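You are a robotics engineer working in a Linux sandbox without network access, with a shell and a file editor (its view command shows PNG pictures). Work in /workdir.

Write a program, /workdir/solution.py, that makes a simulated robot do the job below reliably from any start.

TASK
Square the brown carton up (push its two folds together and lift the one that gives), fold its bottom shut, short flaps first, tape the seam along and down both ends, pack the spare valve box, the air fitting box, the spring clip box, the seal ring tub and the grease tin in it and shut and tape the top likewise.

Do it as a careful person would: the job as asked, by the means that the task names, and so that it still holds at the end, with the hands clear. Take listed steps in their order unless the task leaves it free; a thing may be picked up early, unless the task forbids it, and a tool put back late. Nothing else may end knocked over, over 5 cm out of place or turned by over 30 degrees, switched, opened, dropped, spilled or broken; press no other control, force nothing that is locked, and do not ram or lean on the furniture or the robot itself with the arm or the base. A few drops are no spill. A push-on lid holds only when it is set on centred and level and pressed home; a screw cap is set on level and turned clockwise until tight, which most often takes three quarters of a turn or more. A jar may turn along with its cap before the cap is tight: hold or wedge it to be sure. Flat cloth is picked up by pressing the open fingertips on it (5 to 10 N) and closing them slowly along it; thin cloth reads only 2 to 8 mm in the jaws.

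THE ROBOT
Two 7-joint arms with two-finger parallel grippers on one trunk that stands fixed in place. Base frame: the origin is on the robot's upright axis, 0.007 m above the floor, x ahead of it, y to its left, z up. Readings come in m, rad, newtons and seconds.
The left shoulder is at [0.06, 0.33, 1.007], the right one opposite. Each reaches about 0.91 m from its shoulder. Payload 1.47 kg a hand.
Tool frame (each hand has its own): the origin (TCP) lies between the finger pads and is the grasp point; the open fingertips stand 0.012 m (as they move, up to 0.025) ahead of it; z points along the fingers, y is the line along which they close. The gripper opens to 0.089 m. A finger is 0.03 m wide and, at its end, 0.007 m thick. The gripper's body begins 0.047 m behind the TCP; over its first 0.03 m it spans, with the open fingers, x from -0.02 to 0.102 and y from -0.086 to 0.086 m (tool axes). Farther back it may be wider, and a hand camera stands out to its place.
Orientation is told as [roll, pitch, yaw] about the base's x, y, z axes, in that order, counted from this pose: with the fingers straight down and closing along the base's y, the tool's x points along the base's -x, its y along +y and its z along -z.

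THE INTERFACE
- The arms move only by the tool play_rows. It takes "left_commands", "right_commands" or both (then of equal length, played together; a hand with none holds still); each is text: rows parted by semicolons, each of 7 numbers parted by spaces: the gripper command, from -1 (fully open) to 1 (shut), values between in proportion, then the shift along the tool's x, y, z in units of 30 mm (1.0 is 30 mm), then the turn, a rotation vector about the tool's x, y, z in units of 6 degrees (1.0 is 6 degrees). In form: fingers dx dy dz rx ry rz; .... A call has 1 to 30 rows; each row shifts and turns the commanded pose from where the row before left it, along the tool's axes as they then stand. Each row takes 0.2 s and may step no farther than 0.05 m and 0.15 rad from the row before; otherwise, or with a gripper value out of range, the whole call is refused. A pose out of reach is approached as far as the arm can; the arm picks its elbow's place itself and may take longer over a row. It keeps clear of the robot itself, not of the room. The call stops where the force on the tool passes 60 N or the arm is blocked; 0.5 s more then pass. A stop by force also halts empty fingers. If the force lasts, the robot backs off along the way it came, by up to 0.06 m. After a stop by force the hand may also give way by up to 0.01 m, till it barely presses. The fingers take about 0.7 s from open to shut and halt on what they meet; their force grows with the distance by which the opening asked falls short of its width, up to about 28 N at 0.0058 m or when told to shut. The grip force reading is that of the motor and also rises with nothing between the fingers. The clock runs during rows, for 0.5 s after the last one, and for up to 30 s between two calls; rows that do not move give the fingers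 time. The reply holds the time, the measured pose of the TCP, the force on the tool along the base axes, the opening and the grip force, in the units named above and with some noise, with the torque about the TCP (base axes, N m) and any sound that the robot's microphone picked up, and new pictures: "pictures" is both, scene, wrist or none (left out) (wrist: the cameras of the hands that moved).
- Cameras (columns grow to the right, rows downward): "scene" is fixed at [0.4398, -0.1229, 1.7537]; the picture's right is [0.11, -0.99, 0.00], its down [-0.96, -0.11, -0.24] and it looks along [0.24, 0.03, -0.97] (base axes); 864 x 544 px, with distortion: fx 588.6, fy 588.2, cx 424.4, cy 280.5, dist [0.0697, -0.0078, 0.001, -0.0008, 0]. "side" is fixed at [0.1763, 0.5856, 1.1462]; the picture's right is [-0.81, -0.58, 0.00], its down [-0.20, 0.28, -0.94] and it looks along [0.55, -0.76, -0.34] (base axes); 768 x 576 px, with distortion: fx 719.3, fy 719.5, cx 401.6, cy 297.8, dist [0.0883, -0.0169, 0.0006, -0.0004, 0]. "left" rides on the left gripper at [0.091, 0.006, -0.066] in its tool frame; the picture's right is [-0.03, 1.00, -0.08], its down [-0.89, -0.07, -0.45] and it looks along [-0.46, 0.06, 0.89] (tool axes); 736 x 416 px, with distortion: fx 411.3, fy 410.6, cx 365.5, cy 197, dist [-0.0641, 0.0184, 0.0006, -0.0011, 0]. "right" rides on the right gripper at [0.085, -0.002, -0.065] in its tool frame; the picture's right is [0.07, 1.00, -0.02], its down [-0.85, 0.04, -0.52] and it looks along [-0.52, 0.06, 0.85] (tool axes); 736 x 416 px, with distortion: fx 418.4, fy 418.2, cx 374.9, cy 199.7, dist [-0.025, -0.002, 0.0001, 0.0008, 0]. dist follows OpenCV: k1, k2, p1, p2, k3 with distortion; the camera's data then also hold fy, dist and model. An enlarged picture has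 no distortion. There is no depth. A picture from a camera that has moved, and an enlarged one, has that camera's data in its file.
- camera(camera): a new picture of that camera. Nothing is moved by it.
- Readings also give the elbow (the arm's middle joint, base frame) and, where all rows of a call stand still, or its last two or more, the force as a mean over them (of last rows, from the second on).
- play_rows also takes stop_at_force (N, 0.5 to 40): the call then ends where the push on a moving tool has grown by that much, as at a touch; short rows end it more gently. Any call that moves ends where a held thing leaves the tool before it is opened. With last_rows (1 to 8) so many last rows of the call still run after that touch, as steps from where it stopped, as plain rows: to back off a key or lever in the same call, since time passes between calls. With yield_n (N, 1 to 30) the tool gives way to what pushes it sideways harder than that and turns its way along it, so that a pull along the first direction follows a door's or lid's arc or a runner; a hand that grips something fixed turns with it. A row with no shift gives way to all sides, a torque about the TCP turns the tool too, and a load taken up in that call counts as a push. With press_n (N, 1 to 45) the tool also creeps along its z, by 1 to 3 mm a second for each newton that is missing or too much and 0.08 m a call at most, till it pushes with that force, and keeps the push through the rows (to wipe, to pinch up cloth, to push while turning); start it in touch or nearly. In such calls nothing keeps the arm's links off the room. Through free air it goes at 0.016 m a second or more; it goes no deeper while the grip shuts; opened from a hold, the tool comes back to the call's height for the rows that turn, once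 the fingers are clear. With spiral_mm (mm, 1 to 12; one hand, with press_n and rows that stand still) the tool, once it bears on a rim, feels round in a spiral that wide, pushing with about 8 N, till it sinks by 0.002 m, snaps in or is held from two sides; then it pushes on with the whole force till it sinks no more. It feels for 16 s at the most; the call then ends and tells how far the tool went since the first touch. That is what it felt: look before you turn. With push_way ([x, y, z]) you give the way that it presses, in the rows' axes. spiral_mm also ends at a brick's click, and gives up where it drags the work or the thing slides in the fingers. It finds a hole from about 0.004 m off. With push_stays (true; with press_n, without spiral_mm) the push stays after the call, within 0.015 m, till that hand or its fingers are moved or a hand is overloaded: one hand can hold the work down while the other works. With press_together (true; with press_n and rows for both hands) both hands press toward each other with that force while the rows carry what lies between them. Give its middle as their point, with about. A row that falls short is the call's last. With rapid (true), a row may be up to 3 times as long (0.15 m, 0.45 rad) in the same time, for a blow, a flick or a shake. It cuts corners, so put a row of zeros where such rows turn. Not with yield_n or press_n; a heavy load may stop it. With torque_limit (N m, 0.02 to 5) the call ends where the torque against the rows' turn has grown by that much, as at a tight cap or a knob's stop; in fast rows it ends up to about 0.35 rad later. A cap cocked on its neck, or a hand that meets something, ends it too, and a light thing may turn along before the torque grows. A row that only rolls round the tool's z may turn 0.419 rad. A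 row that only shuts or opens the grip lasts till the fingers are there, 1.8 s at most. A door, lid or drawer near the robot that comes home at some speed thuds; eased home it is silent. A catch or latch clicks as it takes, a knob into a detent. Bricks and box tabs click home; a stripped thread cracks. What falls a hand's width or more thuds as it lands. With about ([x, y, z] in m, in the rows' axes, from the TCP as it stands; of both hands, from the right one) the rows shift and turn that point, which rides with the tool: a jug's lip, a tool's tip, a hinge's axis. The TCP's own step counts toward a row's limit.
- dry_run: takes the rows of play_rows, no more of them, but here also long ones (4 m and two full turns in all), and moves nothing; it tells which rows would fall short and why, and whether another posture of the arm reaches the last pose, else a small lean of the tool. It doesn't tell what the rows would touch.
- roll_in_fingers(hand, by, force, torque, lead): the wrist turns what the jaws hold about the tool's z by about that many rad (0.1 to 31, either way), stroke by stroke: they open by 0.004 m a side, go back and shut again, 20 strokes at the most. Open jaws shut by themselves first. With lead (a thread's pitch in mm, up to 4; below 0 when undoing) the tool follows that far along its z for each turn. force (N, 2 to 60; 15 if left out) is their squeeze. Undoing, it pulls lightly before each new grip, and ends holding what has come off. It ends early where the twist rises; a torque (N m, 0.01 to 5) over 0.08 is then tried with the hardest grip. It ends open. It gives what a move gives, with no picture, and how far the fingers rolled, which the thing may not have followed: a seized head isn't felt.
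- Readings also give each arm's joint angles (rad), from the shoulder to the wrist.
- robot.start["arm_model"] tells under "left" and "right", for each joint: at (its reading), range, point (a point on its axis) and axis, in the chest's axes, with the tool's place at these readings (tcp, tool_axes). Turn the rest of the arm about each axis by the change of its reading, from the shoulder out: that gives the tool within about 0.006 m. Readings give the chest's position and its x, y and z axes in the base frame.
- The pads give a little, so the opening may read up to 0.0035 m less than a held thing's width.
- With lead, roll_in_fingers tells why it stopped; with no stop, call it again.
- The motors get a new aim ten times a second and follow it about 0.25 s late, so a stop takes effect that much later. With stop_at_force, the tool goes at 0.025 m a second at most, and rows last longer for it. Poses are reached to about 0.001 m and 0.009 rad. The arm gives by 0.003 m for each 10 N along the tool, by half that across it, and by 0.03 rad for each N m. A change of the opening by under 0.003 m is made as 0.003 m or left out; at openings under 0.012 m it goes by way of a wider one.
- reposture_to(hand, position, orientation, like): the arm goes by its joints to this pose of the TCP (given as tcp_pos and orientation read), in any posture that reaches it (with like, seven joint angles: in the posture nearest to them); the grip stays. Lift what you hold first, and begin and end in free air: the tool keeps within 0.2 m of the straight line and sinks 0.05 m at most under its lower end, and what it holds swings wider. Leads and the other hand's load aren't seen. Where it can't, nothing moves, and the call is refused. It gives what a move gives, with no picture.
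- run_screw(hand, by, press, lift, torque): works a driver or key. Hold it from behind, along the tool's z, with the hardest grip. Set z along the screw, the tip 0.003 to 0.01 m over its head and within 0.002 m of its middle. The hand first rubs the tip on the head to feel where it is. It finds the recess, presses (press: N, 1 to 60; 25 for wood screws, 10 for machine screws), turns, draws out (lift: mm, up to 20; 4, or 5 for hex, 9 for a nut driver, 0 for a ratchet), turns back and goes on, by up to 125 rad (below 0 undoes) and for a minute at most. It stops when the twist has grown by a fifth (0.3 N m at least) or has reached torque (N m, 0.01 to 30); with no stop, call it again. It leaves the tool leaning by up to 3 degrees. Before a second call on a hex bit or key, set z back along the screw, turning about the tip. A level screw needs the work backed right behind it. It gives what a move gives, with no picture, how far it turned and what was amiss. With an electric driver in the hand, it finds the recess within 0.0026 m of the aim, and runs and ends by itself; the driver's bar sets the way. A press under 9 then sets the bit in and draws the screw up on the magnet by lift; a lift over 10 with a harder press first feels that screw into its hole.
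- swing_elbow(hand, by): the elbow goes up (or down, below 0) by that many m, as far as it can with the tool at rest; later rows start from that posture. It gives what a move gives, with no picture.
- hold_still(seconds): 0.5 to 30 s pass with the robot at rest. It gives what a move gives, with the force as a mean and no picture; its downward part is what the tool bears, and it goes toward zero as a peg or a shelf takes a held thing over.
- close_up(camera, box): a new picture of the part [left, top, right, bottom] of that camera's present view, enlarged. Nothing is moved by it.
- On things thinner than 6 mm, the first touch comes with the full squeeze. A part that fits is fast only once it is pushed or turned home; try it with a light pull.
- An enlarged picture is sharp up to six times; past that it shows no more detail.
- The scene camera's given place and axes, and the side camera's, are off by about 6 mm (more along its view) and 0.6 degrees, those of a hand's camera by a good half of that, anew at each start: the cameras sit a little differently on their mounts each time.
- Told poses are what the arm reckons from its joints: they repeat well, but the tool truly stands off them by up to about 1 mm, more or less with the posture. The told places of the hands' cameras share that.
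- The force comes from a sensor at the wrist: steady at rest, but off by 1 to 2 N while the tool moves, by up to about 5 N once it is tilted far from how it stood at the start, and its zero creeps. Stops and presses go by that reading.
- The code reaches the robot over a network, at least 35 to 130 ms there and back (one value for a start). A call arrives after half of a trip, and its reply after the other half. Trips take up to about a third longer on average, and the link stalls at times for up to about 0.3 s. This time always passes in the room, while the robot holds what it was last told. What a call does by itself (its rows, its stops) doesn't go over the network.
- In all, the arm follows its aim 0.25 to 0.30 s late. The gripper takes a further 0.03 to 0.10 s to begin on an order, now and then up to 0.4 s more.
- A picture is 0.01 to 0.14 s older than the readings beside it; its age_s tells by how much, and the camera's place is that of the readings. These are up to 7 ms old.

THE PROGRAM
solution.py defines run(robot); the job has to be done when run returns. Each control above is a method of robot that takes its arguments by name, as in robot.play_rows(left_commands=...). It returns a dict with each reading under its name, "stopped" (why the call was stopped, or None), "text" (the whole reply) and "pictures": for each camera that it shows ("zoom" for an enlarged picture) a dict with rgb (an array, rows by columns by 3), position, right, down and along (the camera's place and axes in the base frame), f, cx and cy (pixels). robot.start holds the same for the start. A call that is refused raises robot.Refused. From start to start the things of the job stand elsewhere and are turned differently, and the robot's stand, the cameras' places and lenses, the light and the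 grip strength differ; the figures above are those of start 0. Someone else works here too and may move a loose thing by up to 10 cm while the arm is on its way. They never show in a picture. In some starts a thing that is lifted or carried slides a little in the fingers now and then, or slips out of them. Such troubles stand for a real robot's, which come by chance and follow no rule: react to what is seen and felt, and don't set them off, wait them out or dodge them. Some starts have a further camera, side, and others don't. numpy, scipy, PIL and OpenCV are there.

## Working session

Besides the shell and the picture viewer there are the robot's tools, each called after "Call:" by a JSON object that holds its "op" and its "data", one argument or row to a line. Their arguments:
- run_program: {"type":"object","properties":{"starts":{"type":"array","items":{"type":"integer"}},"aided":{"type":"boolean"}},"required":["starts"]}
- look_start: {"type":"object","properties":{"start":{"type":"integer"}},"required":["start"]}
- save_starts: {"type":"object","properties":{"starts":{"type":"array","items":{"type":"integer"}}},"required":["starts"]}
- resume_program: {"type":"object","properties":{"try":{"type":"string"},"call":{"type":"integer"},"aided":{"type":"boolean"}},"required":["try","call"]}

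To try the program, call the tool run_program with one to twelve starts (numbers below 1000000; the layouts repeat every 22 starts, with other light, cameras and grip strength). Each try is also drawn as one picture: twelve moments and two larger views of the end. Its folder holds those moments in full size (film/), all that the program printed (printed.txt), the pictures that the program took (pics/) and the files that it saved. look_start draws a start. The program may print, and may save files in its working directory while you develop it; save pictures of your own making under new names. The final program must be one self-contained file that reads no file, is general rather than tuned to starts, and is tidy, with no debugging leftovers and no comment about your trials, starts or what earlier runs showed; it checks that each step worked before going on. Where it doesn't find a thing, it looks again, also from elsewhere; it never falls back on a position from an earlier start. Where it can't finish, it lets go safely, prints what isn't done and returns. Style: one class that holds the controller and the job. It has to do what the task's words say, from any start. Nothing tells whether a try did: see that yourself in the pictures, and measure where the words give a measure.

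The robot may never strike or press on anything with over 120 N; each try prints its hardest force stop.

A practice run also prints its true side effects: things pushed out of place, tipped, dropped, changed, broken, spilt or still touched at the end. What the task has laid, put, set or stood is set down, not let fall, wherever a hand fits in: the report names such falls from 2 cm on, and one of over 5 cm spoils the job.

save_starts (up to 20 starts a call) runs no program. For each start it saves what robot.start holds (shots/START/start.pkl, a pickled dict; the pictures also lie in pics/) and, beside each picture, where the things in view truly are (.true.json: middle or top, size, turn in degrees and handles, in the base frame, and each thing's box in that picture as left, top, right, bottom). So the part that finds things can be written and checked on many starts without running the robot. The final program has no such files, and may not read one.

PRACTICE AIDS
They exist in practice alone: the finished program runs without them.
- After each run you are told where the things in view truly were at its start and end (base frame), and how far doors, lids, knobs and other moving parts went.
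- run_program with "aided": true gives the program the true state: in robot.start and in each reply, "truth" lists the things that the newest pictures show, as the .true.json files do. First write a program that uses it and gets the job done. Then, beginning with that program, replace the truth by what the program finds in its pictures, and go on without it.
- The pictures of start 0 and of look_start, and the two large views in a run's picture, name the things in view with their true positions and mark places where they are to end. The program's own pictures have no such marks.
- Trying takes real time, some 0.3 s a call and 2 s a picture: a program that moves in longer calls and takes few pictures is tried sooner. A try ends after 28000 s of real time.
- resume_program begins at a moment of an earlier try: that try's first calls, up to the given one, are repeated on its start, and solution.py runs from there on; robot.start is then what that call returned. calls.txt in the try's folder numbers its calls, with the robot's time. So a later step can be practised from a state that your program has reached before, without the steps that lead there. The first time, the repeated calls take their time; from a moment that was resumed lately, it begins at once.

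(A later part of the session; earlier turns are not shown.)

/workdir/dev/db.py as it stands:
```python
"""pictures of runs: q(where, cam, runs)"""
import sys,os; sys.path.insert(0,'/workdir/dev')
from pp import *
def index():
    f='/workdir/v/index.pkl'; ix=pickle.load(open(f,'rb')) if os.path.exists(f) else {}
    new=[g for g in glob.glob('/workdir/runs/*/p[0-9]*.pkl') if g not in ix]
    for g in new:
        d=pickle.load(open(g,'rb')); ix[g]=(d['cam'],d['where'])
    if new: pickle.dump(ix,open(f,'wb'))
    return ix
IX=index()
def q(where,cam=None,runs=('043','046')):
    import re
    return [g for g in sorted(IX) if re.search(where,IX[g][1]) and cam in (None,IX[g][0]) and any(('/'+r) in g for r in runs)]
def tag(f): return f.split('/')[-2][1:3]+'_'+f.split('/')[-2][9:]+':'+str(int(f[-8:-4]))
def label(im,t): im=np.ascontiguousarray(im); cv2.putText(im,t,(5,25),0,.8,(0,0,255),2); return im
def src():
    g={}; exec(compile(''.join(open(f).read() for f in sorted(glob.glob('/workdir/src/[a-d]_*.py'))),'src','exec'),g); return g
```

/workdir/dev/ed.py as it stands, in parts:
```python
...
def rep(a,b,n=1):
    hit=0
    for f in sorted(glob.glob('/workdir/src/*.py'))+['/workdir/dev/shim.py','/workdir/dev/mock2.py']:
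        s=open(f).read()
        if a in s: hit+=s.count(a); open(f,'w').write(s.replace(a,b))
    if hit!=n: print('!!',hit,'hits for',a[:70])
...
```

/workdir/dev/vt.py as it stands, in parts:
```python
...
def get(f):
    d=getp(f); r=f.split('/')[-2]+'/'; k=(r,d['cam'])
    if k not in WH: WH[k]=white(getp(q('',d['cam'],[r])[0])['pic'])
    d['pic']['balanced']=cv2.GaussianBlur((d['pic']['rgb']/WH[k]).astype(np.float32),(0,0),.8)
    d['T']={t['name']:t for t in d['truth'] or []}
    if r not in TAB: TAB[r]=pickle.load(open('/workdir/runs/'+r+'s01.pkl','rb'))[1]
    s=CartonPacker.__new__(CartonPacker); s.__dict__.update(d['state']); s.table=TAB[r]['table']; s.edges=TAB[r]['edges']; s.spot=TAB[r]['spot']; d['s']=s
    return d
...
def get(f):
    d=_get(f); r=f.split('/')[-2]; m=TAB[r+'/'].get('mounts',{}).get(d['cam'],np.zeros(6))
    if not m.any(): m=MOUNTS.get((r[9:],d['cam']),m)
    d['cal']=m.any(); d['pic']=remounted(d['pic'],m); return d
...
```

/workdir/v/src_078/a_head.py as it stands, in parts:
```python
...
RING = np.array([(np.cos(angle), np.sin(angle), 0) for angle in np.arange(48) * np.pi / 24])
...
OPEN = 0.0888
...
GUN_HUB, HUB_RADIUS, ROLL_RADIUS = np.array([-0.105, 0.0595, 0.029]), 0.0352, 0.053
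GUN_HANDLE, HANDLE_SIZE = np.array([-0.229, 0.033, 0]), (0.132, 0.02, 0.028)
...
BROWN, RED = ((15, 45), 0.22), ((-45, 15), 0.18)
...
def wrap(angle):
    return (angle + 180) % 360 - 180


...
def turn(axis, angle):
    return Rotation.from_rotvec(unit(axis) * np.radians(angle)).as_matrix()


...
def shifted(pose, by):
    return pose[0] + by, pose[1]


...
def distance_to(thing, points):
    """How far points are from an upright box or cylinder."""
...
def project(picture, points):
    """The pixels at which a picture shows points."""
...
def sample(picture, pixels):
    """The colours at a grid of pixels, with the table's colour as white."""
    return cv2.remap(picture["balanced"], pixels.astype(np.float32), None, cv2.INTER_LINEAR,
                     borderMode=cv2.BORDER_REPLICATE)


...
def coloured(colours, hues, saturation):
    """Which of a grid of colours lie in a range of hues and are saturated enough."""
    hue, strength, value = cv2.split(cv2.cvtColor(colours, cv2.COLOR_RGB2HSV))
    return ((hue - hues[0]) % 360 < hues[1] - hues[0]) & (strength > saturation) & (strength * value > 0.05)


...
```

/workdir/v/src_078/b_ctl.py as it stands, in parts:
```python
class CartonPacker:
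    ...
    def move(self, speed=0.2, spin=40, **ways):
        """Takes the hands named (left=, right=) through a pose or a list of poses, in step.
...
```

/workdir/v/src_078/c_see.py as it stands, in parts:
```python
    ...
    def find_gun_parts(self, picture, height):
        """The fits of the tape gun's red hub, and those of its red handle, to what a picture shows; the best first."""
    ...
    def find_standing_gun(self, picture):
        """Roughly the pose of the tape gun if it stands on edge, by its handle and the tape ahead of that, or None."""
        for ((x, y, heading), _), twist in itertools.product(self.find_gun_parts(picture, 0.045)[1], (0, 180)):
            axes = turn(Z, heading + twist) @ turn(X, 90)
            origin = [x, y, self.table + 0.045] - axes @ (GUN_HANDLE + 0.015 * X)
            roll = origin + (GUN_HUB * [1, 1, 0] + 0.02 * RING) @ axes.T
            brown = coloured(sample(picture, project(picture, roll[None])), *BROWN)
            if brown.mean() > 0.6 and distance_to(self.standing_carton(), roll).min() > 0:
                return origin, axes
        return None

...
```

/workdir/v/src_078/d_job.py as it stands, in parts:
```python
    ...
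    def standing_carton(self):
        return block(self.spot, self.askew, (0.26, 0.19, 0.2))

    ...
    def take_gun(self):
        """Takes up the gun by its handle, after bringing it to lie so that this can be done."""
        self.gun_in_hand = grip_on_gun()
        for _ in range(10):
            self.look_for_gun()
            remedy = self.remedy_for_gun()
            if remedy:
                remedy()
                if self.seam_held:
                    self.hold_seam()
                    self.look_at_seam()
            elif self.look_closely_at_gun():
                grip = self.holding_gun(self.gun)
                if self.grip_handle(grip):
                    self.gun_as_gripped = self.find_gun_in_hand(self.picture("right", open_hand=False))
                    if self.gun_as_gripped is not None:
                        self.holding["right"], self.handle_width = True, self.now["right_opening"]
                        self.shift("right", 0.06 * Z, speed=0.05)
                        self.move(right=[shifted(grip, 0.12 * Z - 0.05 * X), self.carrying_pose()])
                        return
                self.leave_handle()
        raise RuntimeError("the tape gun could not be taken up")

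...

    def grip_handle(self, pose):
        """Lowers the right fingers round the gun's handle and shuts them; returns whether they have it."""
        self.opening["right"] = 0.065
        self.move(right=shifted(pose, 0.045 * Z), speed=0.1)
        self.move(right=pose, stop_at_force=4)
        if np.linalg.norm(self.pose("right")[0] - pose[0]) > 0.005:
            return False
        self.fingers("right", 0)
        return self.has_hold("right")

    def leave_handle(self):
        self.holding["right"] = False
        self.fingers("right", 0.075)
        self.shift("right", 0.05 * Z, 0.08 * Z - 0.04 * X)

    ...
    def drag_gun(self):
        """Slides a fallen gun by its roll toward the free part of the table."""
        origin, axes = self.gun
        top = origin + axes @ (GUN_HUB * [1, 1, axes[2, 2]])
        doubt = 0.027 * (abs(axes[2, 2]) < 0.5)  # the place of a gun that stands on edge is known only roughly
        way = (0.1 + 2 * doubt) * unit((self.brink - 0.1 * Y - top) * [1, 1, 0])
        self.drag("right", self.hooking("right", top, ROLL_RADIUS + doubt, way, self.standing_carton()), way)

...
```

View /workdir/v/a.png

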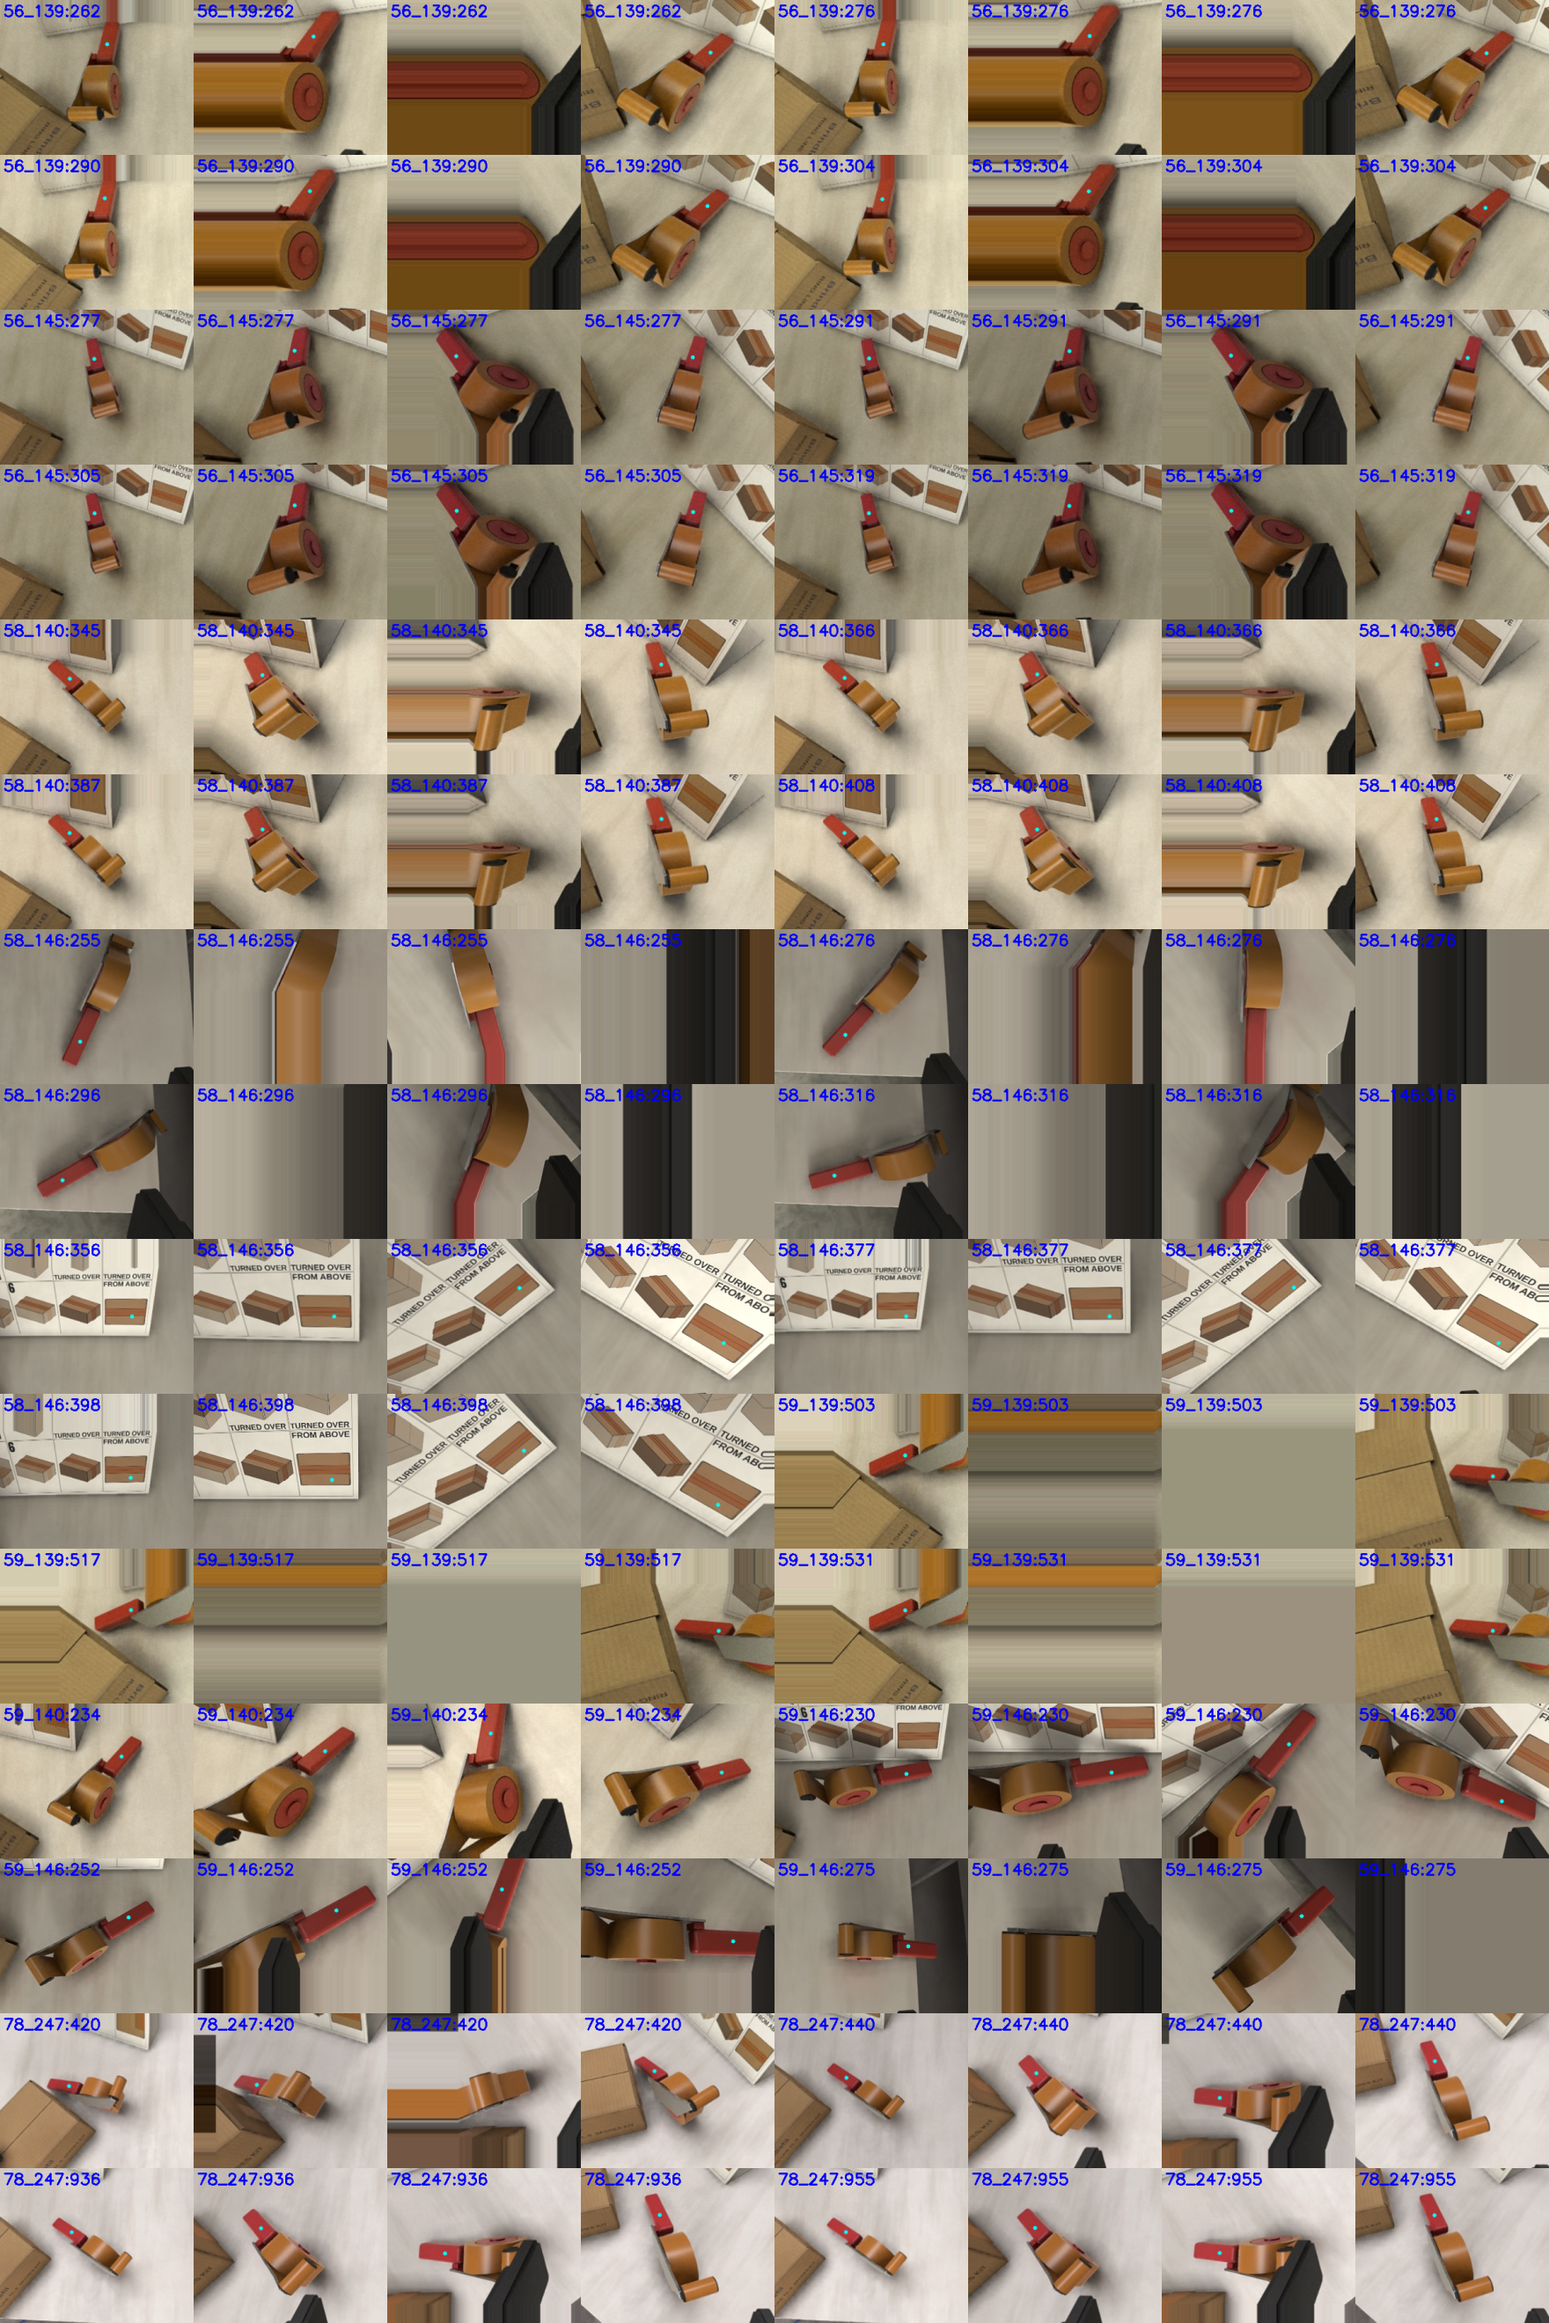

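```bash
cd /workdir && cat dev/ed.py && cat > /tmp/e.py <<'E'
import sys; sys.path.insert(0,'/workdir/dev')
from ed import *
rep('''    def grip_handle(self, pose):
        """Lowers the right fingers round the gun's handle and shuts them; returns whether they have it."""
        self.opening["right"] = 0.065
''','''    def grip_handle(self, pose, opening=0.065):
        """Lowers the right fingers round the gun's handle and shuts them; returns whether they have it."""
        self.opening["right"] = opening
''',1)
rep('''        if self.grip_handle(grip):
            self.move(right=[shifted(pose, 0.012 * Z) for pose in poses] + poses[-1:], speed=0.1)
        self.leave_handle()
''','''        gripped = self.grip_handle(grip, OPEN)
        if gripped:
            self.move(right=[shifted(pose, 0.012 * Z) for pose in poses] + poses[-1:], speed=0.1)
        self.leave_handle()
        if not gripped and np.linalg.norm(way) > 0.2:
            self.drag_gun()
''',1)
E
python3 /tmp/e.py && grep -n "gripped" src/d_job.py | head -20
```

```text
import glob
def rep(a,b,n=1):
    hit=0
    for f in sorted(glob.glob('/workdir/src/*.py'))+['/workdir/dev/shim.py','/workdir/dev/mock2.py']:
        s=open(f).read()
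        if a in s: hit+=s.count(a); open(f,'w').write(s.replace(a,b))
    if hit!=n: print('!!',hit,'hits for',a[:70])
def redef(name,text):
    """replace a method or function by name"""
    import re
    for f in sorted(glob.glob('/workdir/src/*.py')):
        s=open(f).read(); m=re.search(r'^( *)def %s\('%name,s,re.M)
        if m and len(m.group(1))<=4:
            e=re.compile(r'\n\n+(?= {0,%d}\S)'%len(m.group(1))).search(s,m.end())
            end=e.start() if e else len(s.rstrip('\n'))
            new=s[:m.start()]+text.strip('\n')+s[end:] if text.strip() else s[:m.start()].rstrip('\n')+s[end:]
            open(f,'w').write(new); return
    print('!! no def',name)
91:        """Whether an item is out of the carton's way and can be gripped as its slot asks."""
119:        """The nearest place to which an item can be slid and where it can then be gripped, or None."""
132:        """Puts aside the items that are in the carton's way or too far off to be gripped."""
143:        """Parks one of these items. If none can be gripped, it slides one clear, or else clears a lane for that."""
623:                    self.gun_as_gripped = self.find_gun_in_hand(self.picture("right", open_hand=False))
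624:                    if self.gun_as_gripped is not None:
664:        self.gun_in_hand = grip_on_gun(*(slip - self.gun_as_gripped))
709:        gripped = self.grip_handle(grip, OPEN)
710:        if gripped:
713:        if not gripped and np.linalg.norm(way) > 0.2:
```

```bash
cd /workdir && cat > dev/t45.py <<'E'
from vt import *
import itertools
fs=q('look_for_gun','scene',['0%d'%n for n in range(56,79)])
keep={'56_139:262','56_145:277','58_140:345','58_140:366','58_146:255','58_146:296','58_146:356','58_146:377','58_146:398','59_139:503','59_140:234','59_146:230','59_146:252','59_146:275','78_247:420','78_247:440'}
for f in fs:
    r=f.split('/')[-2]; n=int(f[-8:-4])
    c=[x for x in q('look_for_gun','right',[r+'/']) if n-12<int(x[-8:-4])<n][-4:]+[f]
    if tag(c[0]) not in keep: continue
    D=[get(f) for f in c]; s=D[0]['s']; s.__dict__.setdefault('askew',150); out=[]
    for d in D:
        p=d['pic']; res=None
        for ((x, y, heading), sh), twist in itertools.product(s.find_gun_parts(p, 0.045)[1], (0, 180)):
            axes = turn(Z, heading + twist) @ turn(X, 90)
            origin = [x, y, s.table + 0.045] - axes @ (GUN_HANDLE + 0.015 * X)
            roll = origin + (GUN_HUB * [1, 1, 0] + 0.02 * RING) @ axes.T
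            brown = coloured(sample(p, project(p, roll[None])), *BROWN)
            if brown.mean() > 0.6 and distance_to(s.standing_carton(), roll).min() > 0:
                col=sample(p,project(p,np.array([[[x,y,s.table+.045]]])+0.006*RING[None])).mean(axis=1,keepdims=True)
                h=cv2.cvtColor(col,cv2.COLOR_RGB2HSV)[0,0]
                res='%d,%d sh%.2f br%.2f h%d s%.2f'%(x*1e3,y*1e3,sh,brown.mean(),wrap(h[0]),h[1]); break
        out.append(res or '-')
    print(tag(c[0]),' | '.join(out))
E
python3 dev/t45.py
```

```text
56_139:262 854,-254 sh0.39 br1.00 h9 s0.72 | 853,-258 sh0.55 br1.00 h8 s0.71 | - | 847,-253 sh0.42 br1.00 h8 s0.71 | 859,-268 sh0.52 br1.00 h9 s0.76
56_145:277 872,-316 sh0.47 br0.67 h-6 s0.68 | 868,-322 sh0.51 br1.00 h-8 s0.65 | 870,-321 sh0.49 br1.00 h-7 s0.69 | 870,-315 sh0.34 br0.73 h-8 s0.63 | 904,-311 sh0.69 br1.00 h-2 s0.63
58_140:345 885,-237 sh0.39 br1.00 h7 s0.67 | 1022,-826 sh0.59 br0.62 h13 s0.25 | 834,-320 sh0.24 br1.00 h14 s0.34 | 881,-238 sh0.40 br0.90 h7 s0.68 | 908,-189 sh0.75 br1.00 h4 s0.66
58_140:366 885,-237 sh0.39 br1.00 h7 s0.68 | 1051,-884 sh0.10 br0.75 h17 s0.28 | 821,-340 sh0.25 br1.00 h22 s0.22 | 881,-239 sh0.40 br0.92 h7 s0.69 | 904,-196 sh0.74 br1.00 h4 s0.65
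58_146:255 539,-549 sh0.51 br1.00 h0 s0.59 | 848,-547 sh0.20 br1.00 h23 s0.43 | 850,-532 sh0.29 br1.00 h23 s0.42 | 851,-531 sh0.29 br1.00 h23 s0.44 | -
58_146:296 496,-588 sh0.51 br1.00 h0 s0.59 | 850,-532 sh0.29 br1.00 h23 s0.42 | 517,-612 sh0.26 br1.00 h0 s0.57 | - | -
58_146:356 - | 849,-532 sh0.29 br1.00 h23 s0.43 | - | 851,-531 sh0.29 br1.00 h23 s0.43 | -
58_146:377 - | 848,-541 sh0.21 br0.77 h26 s0.28 | 863,-535 sh0.28 br1.00 h23 s0.43 | 865,-534 sh0.29 br1.00 h23 s0.43 | -
58_146:398 - | 858,-533 sh0.17 br1.00 h26 s0.35 | 865,-536 sh0.28 br1.00 h23 s0.43 | 849,-532 sh0.28 br0.73 h27 s0.31 | -
59_139:503 845,-127 sh0.58 br1.00 h8 s0.76 | - | - | 845,-128 sh0.56 br1.00 h7 s0.74 | 846,-139 sh0.68 br1.00 h9 s0.79
59_140:234 864,-415 sh0.50 br1.00 h7 s0.72 | 870,-419 sh0.62 br1.00 h5 s0.64 | 885,-436 sh0.59 br1.00 h5 s0.61 | 857,-408 sh0.42 br1.00 h6 s0.69 | 862,-402 sh0.56 br1.00 h4 s0.68
59_146:230 775,-488 sh0.57 br1.00 h2 s0.66 | 777,-505 sh0.51 br1.00 h2 s0.64 | 777,-498 sh0.51 br1.00 h2 s0.64 | 775,-480 sh0.53 br1.00 h2 s0.65 | 783,-485 sh0.53 br1.00 h7 s0.73
59_146:252 695,-484 sh0.44 br1.00 h2 s0.65 | 704,-501 sh0.44 br0.77 h1 s0.63 | - | 695,-479 sh0.31 br1.00 h2 s0.65 | 696,-481 sh0.46 br1.00 h7 s0.73
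59_146:275 592,-751 sh0.36 br1.00 h2 s0.65 | - | 582,-757 sh0.38 br1.00 h3 s0.69 | - | -
78_247:420 846,-142 sh0.56 br1.00 h-2 s0.66 | 846,-159 sh0.35 br0.75 h29 s0.69 | - | 845,-145 sh0.53 br1.00 h-2 s0.64 | 836,-118 sh0.71 br1.00 h2 s0.64
78_247:440 805,-262 sh0.45 br1.00 h-2 s0.69 | 791,-263 sh0.37 br1.00 h-3 s0.61 | 792,-265 sh0.41 br1.00 h-2 s0.62 | 804,-263 sh0.44 br1.00 h-2 s0.68 | 804,-245 sh0.78 br1.00 h1 s0.61
```

```bash
cd /workdir && cat > /tmp/e.py <<'E'
import sys; sys.path.insert(0,'/workdir/dev')
from ed import *
rep('''        for ((x, y, heading), _), twist in itertools.product(self.find_gun_parts(picture, 0.045)[1], (0, 180)):''','''        for ((x, y, heading), share), twist in itertools.product(self.find_gun_parts(picture, 0.045)[1], (0, 180)):''',1)
rep('''            if brown.mean() > 0.6 and distance_to(''','''            if share > 0.33 and brown.mean() > 0.6 and distance_to(''',1)
E
python3 /tmp/e.py; grep -n "share > 0.33" src/c_see.py; python3 dev/build.py dev 4 dev/g3.py; cat dev/sum.sh dev/gl.sh
```

```text
208:            if share > 0.33 and brown.mean() > 0.6 and distance_to(self.standing_carton(), roll).min() > 0:
#!/bin/bash
# sum.sh run : one line per start
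cd /workdir; date +%d-%H:%M; for d in $(ls -d runs/$1* | sort -V); do echo "== ${d#*start} $(grep STEP $d/log.txt | tail -1 | cut -d' ' -f2) $(grep ^END $d/log.txt)"; grep "^Stopped\|^The \|^!" $d/log.txt | sed 's/Not done.*//' | cut -c1-170; done
#!/bin/bash
# gl.sh RUN: compact gun recovery logs
cd /workdir; for d in runs/$1_*; do echo; echo "== $d"; sed -n '/STEP 4/,$p' $d/log.txt | grep -v "carton \|inhand" | sed "s/^ *//; s/[()',]//g; s/[0-9]* gun //; s/DROP/\nDROP/" | tr '\n' ' ' | sed 's/DROP/\nDROP/g' | cut -c1-420; done
```

Call:
{"op": "run_program", "data": {
  "starts": [139,140,145,146,247,225]
}}

```text
start 139: the program ran to its end; ended at 507 s after 299 calls; force stops 0; side effects: none; picture: runs/079_start139/film.png
truly, at the start (base frame, m): brown carton middle [0.712, -0.241, 0.765], turned -97.0 degrees; spare valve box middle [0.673, -0.025, 0.782], turned -178.0 degrees; brown carton inside top [0.668, -0.236, 0.852], turned -97.0 degrees; air fitting box middle [0.713, 0.207, 0.78], turned -108.0 degrees; spring clip box middle [0.542, 0.076, 0.778], turned 14.0 degrees; seal ring tub middle [0.535, -0.073, 0.784], turned -45.0 degrees; grease tin middle [0.806, 0.129, 0.78], turned -159.0 degrees; brown carton front bottom flap middle [0.619, -0.23, 0.765], turned to 0.0 degrees (shut 90.0, open 0.0); brown carton left bottom flap middle [0.627, -0.196, 0.772], turned to 0.0 degrees (shut 90.0, open 0.0); brown carton back bottom flap middle [0.598, -0.399, 0.775], turned to 0.0 degrees (shut 90.0, open 0.0); brown carton right bottom flap middle [0.598, -0.434, 0.768], turned to -0.0 degrees (shut 90.0, open 0.0); brown carton left wall middle [0.716, -0.207, 0.772], turned to 2.0 degrees (shut 90.0, open 0.0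); brown carton back wall middle [0.691, -0.41, 0.775], turned to 178.0 degrees (shut 90.0, open 0.0)
truly, at the end (base frame, m): brown carton middle [0.597, -0.17, 0.9], turned -27.0 degrees; spare valve box middle [0.671, 0.305, 0.782], turned 178.0 degrees; brown carton inside top [0.637, -0.093, 0.945], turned -27.0 degrees; air fitting box middle [0.713, 0.207, 0.78], turned -108.0 degrees; spring clip box middle [0.789, 0.381, 0.778], turned 4.0 degrees; seal ring tub middle [0.776, 0.291, 0.784], turned -8.0 degrees; grease tin middle [0.806, 0.129, 0.78], turned -159.0 degrees; brown carton back bottom flap middle [0.661, -0.046, 0.977], turned to 52.1 degrees (shut 90.0, open 0.0); brown carton left bottom flap middle [0.567, -0.057, 0.949], turned to 87.4 degrees (shut 90.0, open 0.0)
truly, parts that move: brown carton front bottom flap turns from 90 (shut) to 0 (open) degrees: 0 at the start, -0.2 to 90.3 on the way, 52.1 at the end; brown carton left bottom flap turns from 90 (shut) to 0 (open) degrees: 0 at the start, 0 to 97.9 on the way, 87.4 at the end; brown carton back bottom flap turns from 90 (shut) to 0 (open) degrees: 0 at the start, -0.6 to 90.3 on the way, 52.1 at the end; brown carton right bottom flap turns from 90 (shut) to 0 (open) degrees: -0 at the start, -0 to 96.2 on the way, 87.5 at the end; brown carton left wall turns from 90 (shut) to 0 (open) degrees: 2 at the start, 2 to 108.9 on the way, 89.9 at the end; brown carton back wall turns from 90 (shut) to 0 (open) degrees: 178 at the start, 45 to 178 on the way, 90.1 at the end; brown carton right wall turns from 90 (shut) to 0 (open) degrees: 2 at the start, 2 to 135 on the way, 89.9 at the end; brown carton back top flap turns from 90 (shut) to 0 (open) degrees: 0 at the start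, -0.1 to 0.6 on the way, 0.3 at the end

start 140: the program ran to its end; ended at 1070 s after 631 calls; force stops 0; side effects: sp gun was dropped, not set down; picture: runs/079_start140/film.png
truly, at the start (base frame, m): brown carton middle [0.677, -0.167, 0.768], turned -82.0 degrees; spare valve box middle [0.66, 0.074, 0.787], turned -39.0 degrees; brown carton inside top [0.633, -0.174, 0.855], turned -82.0 degrees; air fitting box middle [0.767, 0.262, 0.785], turned 75.0 degrees; spring clip box middle [0.629, 0.217, 0.783], turned 43.0 degrees; seal ring tub middle [0.82, 0.101, 0.786], turned 9.0 degrees; grease tin middle [0.565, -0.004, 0.783], turned -80.0 degrees; brown carton front bottom flap middle [0.585, -0.181, 0.768], turned to 0.0 degrees (shut 90.0, open 0.0); brown carton left bottom flap middle [0.583, -0.146, 0.775], turned to 0.0 degrees (shut 90.0, open 0.0); brown carton back bottom flap middle [0.61, -0.349, 0.778], turned to 0.0 degrees (shut 90.0, open 0.0); brown carton right bottom flap middle [0.619, -0.383, 0.771], turned to -0.0 degrees (shut 90.0, open 0.0); brown carton left wall middle [0.672, -0.132, 0.775], turned to 2.0 degrees (shut 90.0, open 0.0); brown carton back wall middle [0.702, -0.335, 0.778], turned to 178.0 degrees (shut 90.0, open 0.0); brown carton right wall middle [0.708, -0.37, 0.771], turned to 2.0 degrees (shut 90.0, open 0.0)
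truly, at the end (base frame, m): brown carton middle [0.608, -0.169, 0.903], turned -29.0 degrees; spare valve box middle [0.717, 0.155, 0.787], turned -15.0 degrees; brown carton inside top [0.651, -0.094, 0.948], turned -29.0 degrees; air fitting box middle [0.728, 0.261, 0.785], turned 85.0 degrees; spring clip box middle [0.629, 0.217, 0.783], turned 43.0 degrees; seal ring tub middle [0.82, 0.101, 0.786], turned 9.0 degrees; grease tin middle [0.67, 0.321, 0.783], turned -17.0 degrees; brown carton left bottom flap middle [0.583, -0.056, 0.95], turned to 90.0 degrees (shut 90.0, open 0.0)
truly, parts that move: brown carton front bottom flap turns from 90 (shut) to 0 (open) degrees: 0 at the start, 0 to 90.3 on the way, 90.2 at the end; brown carton left bottom flap turns from 90 (shut) to 0 (open) degrees: 0 at the start, 0 to 98.9 on the way, 90 at the end; brown carton back bottom flap turns from 90 (shut) to 0 (open) degrees: 0 at the start, 0 to 90.3 on the way, 90.3 at the end; brown carton right bottom flap turns from 90 (shut) to 0 (open) degrees: -0 at the start, -0.1 to 97 on the way, 90 at the end; brown carton left wall turns from 90 (shut) to 0 (open) degrees: 2 at the start, 2 to 103.4 on the way, 89 at the end; brown carton back wall turns from 90 (shut) to 0 (open) degrees: 178 at the start, 45 to 178 on the way, 91 at the end; brown carton right wall turns from 90 (shut) to 0 (open) degrees: 2 at the start, 2 to 135 on the way, 89 at the end; brown carton right top flap turns from 90 (shut) to 0 (open) degrees: -0 at the start, -0 to 1 on the way, 0.9 at the end

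start 145: the program ran to its end; ended at 384 s after 224 calls; force stops 0; side effects: none; picture: runs/079_start145/film.png
truly, at the start (base frame, m): brown carton middle [0.645, -0.269, 0.762], turned -89.0 degrees; spare valve box middle [0.644, -0.073, 0.779], turned -14.0 degrees; brown carton inside top [0.6, -0.27, 0.849], turned -89.0 degrees; air fitting box middle [0.718, 0.164, 0.777], turned -171.0 degrees; spring clip box middle [0.594, 0.036, 0.775], turned -144.0 degrees; seal ring tub middle [0.539, -0.107, 0.781], turned -43.0 degrees; grease tin middle [0.712, 0.035, 0.777], turned 114.0 degrees; brown carton back bottom flap middle [0.555, -0.441, 0.772], turned to 0.0 degrees (shut 90.0, open 0.0); brown carton right bottom flap middle [0.56, -0.476, 0.765], turned to -0.0 degrees (shut 90.0, open 0.0); brown carton front bottom flap middle [0.551, -0.271, 0.762], turned to 0.0 degrees (shut 90.0, open 0.0); brown carton left bottom flap middle [0.554, -0.236, 0.769], turned to 0.0 degrees (shut 90.0, open 0.0); brown carton back wall middle [0.649, -0.439, 0.772], turned to 178.0 degrees (shut 90.0, open 0.0); brown carton right wall middle [0.65, -0.474, 0.765], turned to 2.0 degrees (shut 90.0, open 0.0); brown carton left wall middle [0.644, -0.234, 0.769], turned to 2.0 degrees (shut 90.0, open 0.0); brown carton back top flap middle [0.743, -0.436, 0.772], turned to 0.0 degrees (shut 90.0, open 0.0); brown carton right top flap middle [0.74, -0.472, 0.765], turned to -0.0 degrees (shut 90.0, open 0.0)
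truly, at the end (base frame, m): brown carton middle [0.426, 0.169, 0.057], turned -105.0 degrees; spare valve box middle [0.613, 0.206, 0.779], turned -5.0 degrees; air fitting box middle [0.721, 0.201, 0.777], turned 157.0 degrees; spring clip box middle [0.685, 0.275, 0.775], turned 175.0 degrees; seal ring tub middle [0.782, 0.277, 0.781], turned 29.0 degrees; grease tin middle [0.595, 0.289, 0.777], turned 134.0 degrees
truly, parts that move: brown carton back bottom flap turns from 90 (shut) to 0 (open) degrees: 0 at the start, 0 to 1.6 on the way, 0.4 at the end; brown carton right bottom flap turns from 90 (shut) to 0 (open) degrees: -0 at the start, -0.1 to -0 on the way, -0.1 at the end; brown carton front bottom flap turns from 90 (shut) to 0 (open) degrees: 0 at the start, 0 to 1.1 on the way, 0 at the end; brown carton left bottom flap turns from 90 (shut) to 0 (open) degrees: 0 at the start, -11.4 to 0.1 on the way, -4.8 at the end; brown carton back wall turns from 90 (shut) to 0 (open) degrees: 178 at the start, 45 to 178 on the way, 154.8 at the end; brown carton right wall turns from 90 (shut) to 0 (open) degrees: 2 at the start, 2 to 135 on the way, 25.2 at the end; brown carton left wall turns from 90 (shut) to 0 (open) degrees: 2 at the start, 2 to 108.9 on the way, 25.2 at the end; brown carton back top flap turns from 90 (shut) to 0 (open) degrees: 0 at the start, 0 to 0.1 on the way, -0 at the end

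start 146: the program ran to its end; ended at 734 s after 433 calls; force stops 0; side effects: none; picture: runs/079_start146/film.png
truly, at the start (base frame, m): brown carton middle [0.617, -0.271, 0.76], turned -94.0 degrees; spare valve box middle [0.827, -0.103, 0.776], turned -111.0 degrees; brown carton inside top [0.572, -0.267, 0.846], turned -94.0 degrees; air fitting box middle [0.658, -0.043, 0.774], turned -81.0 degrees; spring clip box middle [0.836, 0.005, 0.772], turned -39.0 degrees; seal ring tub middle [0.527, -0.009, 0.779], turned 26.0 degrees; grease tin middle [0.591, 0.156, 0.773], turned 148.0 degrees; brown carton left bottom flap middle [0.53, -0.229, 0.767], turned to 0.0 degrees (shut 90.0, open 0.0); brown carton front bottom flap middle [0.523, -0.264, 0.76], turned to 0.0 degrees (shut 90.0, open 0.0); brown carton back bottom flap middle [0.51, -0.433, 0.769], turned to 0.0 degrees (shut 90.0, open 0.0); brown carton left wall middle [0.62, -0.236, 0.767], turned to 2.0 degrees (shut 90.0, open 0.0); brown carton right bottom flap middle [0.511, -0.468, 0.763], turned to -0.0 degrees (shut 90.0, open 0.0); brown carton back wall middle [0.604, -0.44, 0.769], turned to 178.0 degrees (shut 90.0, open 0.0); brown carton right wall middle [0.601, -0.476, 0.763], turned to 2.0 degrees (shut 90.0, open 0.0); brown carton left top flap middle [0.709, -0.243, 0.767], turned to 0.0 degrees (shut 90.0, open 0.0); brown carton front top flap middle [0.71, -0.278, 0.76], turned to 0.0 degrees (shut 90.0, open 0.0)
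truly, at the end (base frame, m): brown carton middle [0.601, -0.183, 0.894], turned -29.0 degrees; spare valve box middle [0.685, 0.32, 0.776], turned -1.0 degrees; brown carton inside top [0.643, -0.108, 0.939], turned -29.0 degrees; air fitting box middle [0.776, 0.185, 0.774], turned -11.0 degrees; spring clip box middle [0.761, 0.095, 0.772], turned -19.0 degrees; seal ring tub middle [0.777, 0.275, 0.779], turned 58.0 degrees; grease tin middle [0.591, 0.156, 0.773], turned 148.0 degrees; brown carton front bottom flap middle [0.618, -0.154, 0.972], turned to 52.1 degrees (shut 90.0, open 0.0); brown carton back bottom flap middle [0.669, -0.061, 0.972], turned to 52.1 degrees (shut 90.0, open 0.0)
truly, parts that move: brown carton left bottom flap turns from 90 (shut) to 0 (open) degrees: 0 at the start, 0 to 99.1 on the way, 87.5 at the end; brown carton front bottom flap turns from 90 (shut) to 0 (open) degrees: 0 at the start, -0.1 to 90.3 on the way, 52.1 at the end; brown carton back bottom flap turns from 90 (shut) to 0 (open) degrees: 0 at the start, 0 to 90.3 on the way, 52.1 at the end; brown carton left wall turns from 90 (shut) to 0 (open) degrees: 2 at the start, 2 to 109.2 on the way, 89.9 at the end; brown carton right bottom flap turns from 90 (shut) to 0 (open) degrees: -0 at the start, -0 to 96.5 on the way, 87.5 at the end; brown carton back wall turns from 90 (shut) to 0 (open) degrees: 178 at the start, 45 to 178 on the way, 90.1 at the end; brown carton right wall turns from 90 (shut) to 0 (open) degrees: 2 at the start, 2 to 135 on the way, 89.9 at the end; brown carton left top flap turns from 90 (shut) to 0 (open) degrees: 0 at the start, 0 to 0 on the way, 0 at the end

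start 247: the program ran to its end; ended at 929 s after 556 calls; force stops 0; side effects: sp gun was dropped, not set down; picture: runs/079_start247/film.png
truly, at the start (base frame, m): brown carton middle [0.663, -0.175, 0.756], turned -91.0 degrees; spare valve box middle [0.772, 0.034, 0.773], turned -79.0 degrees; brown carton inside top [0.619, -0.174, 0.842], turned -91.0 degrees; air fitting box middle [0.633, 0.183, 0.771], turned 152.0 degrees; spring clip box middle [0.743, 0.247, 0.769], turned 14.0 degrees; seal ring tub middle [0.865, 0.065, 0.774], turned -72.0 degrees; grease tin middle [0.669, 0.041, 0.771], turned 139.0 degrees; brown carton back bottom flap middle [0.565, -0.343, 0.765], turned to 0.0 degrees (shut 90.0, open 0.0); brown carton front bottom flap middle [0.569, -0.173, 0.756], turned to 0.0 degrees (shut 90.0, open 0.0); brown carton left bottom flap middle [0.574, -0.138, 0.762], turned to 0.0 degrees (shut 90.0, open 0.0); brown carton right bottom flap middle [0.568, -0.378, 0.759], turned to -0.0 degrees (shut 90.0, open 0.0); brown carton back wall middle [0.659, -0.345, 0.765], turned to 178.0 degrees (shut 90.0, open 0.0); brown carton left wall middle [0.664, -0.14, 0.762], turned to 2.0 degrees (shut 90.0, open 0.0)
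truly, at the end (base frame, m): brown carton middle [0.643, -0.125, 0.89], turned -37.0 degrees; spare valve box middle [0.732, 0.38, 0.773], turned 4.0 degrees; brown carton inside top [0.695, -0.055, 0.935], turned -37.0 degrees; air fitting box middle [0.633, 0.183, 0.771], turned 152.0 degrees; spring clip box middle [0.743, 0.247, 0.769], turned 14.0 degrees; seal ring tub middle [0.793, 0.169, 0.774], turned -66.0 degrees; grease tin middle [0.674, 0.305, 0.771], turned 162.0 degrees; brown carton left bottom flap middle [0.632, -0.008, 0.939], turned to 87.5 degrees (shut 90.0, open 0.0); brown carton back bottom flap middle [0.727, -0.013, 0.967], turned to 52.2 degrees (shut 90.0, open 0.0); brown carton left wall middle [0.598, 0.018, 0.89], turned to 89.9 degrees (shut 90.0, open 0.0)
truly, parts that move: brown carton back bottom flap turns from 90 (shut) to 0 (open) degrees: 0 at the start, 0 to 90.3 on the way, 52.2 at the end; brown carton front bottom flap turns from 90 (shut) to 0 (open) degrees: 0 at the start, -0.1 to 90.3 on the way, 52.1 at the end; brown carton left bottom flap turns from 90 (shut) to 0 (open) degrees: 0 at the start, 0 to 97.3 on the way, 87.5 at the end; brown carton right bottom flap turns from 90 (shut) to 0 (open) degrees: -0 at the start, -0 to 95.5 on the way, 87.5 at the end; brown carton back wall turns from 90 (shut) to 0 (open) degrees: 178 at the start, 45.5 to 178 on the way, 90.1 at the end; brown carton left wall turns from 90 (shut) to 0 (open) degrees: 2 at the start, 2 to 109.3 on the way, 89.9 at the end; brown carton right wall turns from 90 (shut) to 0 (open) degrees: 2 at the start, 2 to 134.5 on the way, 89.9 at the end; brown carton right top flap turns from 90 (shut) to 0 (open) degrees: -0 at the start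, -0 to 0.7 on the way, 0.6 at the end

start 225: the program ran to its end; ended at 1248 s after 718 calls; force stops 0; side effects: sp gun was dropped, not set down; picture: runs/079_start225/film.png
truly, at the start (base frame, m): brown carton middle [0.663, -0.175, 0.756], turned -91.0 degrees; spare valve box middle [0.772, 0.034, 0.773], turned -79.0 degrees; brown carton inside top [0.619, -0.174, 0.842], turned -91.0 degrees; air fitting box middle [0.633, 0.183, 0.771], turned 152.0 degrees; spring clip box middle [0.743, 0.247, 0.769], turned 14.0 degrees; seal ring tub middle [0.865, 0.065, 0.774], turned -72.0 degrees; grease tin middle [0.669, 0.041, 0.771], turned 139.0 degrees; brown carton back bottom flap middle [0.565, -0.343, 0.765], turned to 0.0 degrees (shut 90.0, open 0.0); brown carton front bottom flap middle [0.569, -0.173, 0.756], turned to 0.0 degrees (shut 90.0, open 0.0); brown carton left bottom flap middle [0.574, -0.138, 0.762], turned to 0.0 degrees (shut 90.0, open 0.0); brown carton right bottom flap middle [0.568, -0.378, 0.759], turned to -0.0 degrees (shut 90.0, open 0.0); brown carton back wall middle [0.659, -0.345, 0.765], turned to 178.0 degrees (shut 90.0, open 0.0); brown carton left wall middle [0.664, -0.14, 0.762], turned to 2.0 degrees (shut 90.0, open 0.0); brown carton right wall middle [0.658, -0.38, 0.759], turned to 2.0 degrees (shut 90.0, open 0.0)
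truly, at the end (base frame, m): brown carton middle [0.694, -0.149, 0.89], turned -33.0 degrees; spare valve box middle [0.73, 0.379, 0.773], turned 4.0 degrees; brown carton inside top [0.741, -0.076, 0.935], turned -33.0 degrees; air fitting box middle [0.633, 0.183, 0.771], turned 152.0 degrees; spring clip box middle [0.743, 0.247, 0.769], turned 14.0 degrees; seal ring tub middle [0.805, 0.32, 0.774], turned -54.0 degrees; grease tin middle [0.671, 0.305, 0.771], turned 162.0 degrees
truly, parts that move: brown carton back bottom flap turns from 90 (shut) to 0 (open) degrees: 0 at the start, 0 to 90.3 on the way, 52.1 at the end; brown carton front bottom flap turns from 90 (shut) to 0 (open) degrees: 0 at the start, 0 to 90.3 on the way, 52.1 at the end; brown carton left bottom flap turns from 90 (shut) to 0 (open) degrees: 0 at the start, 0 to 97.5 on the way, 87.4 at the end; brown carton right bottom flap turns from 90 (shut) to 0 (open) degrees: -0 at the start, -0 to 95.8 on the way, 87.5 at the end; brown carton back wall turns from 90 (shut) to 0 (open) degrees: 178 at the start, 45 to 178 on the way, 90.1 at the end; brown carton left wall turns from 90 (shut) to 0 (open) degrees: 2 at the start, 2 to 103.4 on the way, 89.9 at the end; brown carton right wall turns from 90 (shut) to 0 (open) degrees: 2 at the start, 2 to 135 on the way, 89.9 at the end; brown carton right top flap turns from 90 (shut) to 0 (open) degrees: -0 at the start, -0 to -0 on the way, 0 at the end
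```

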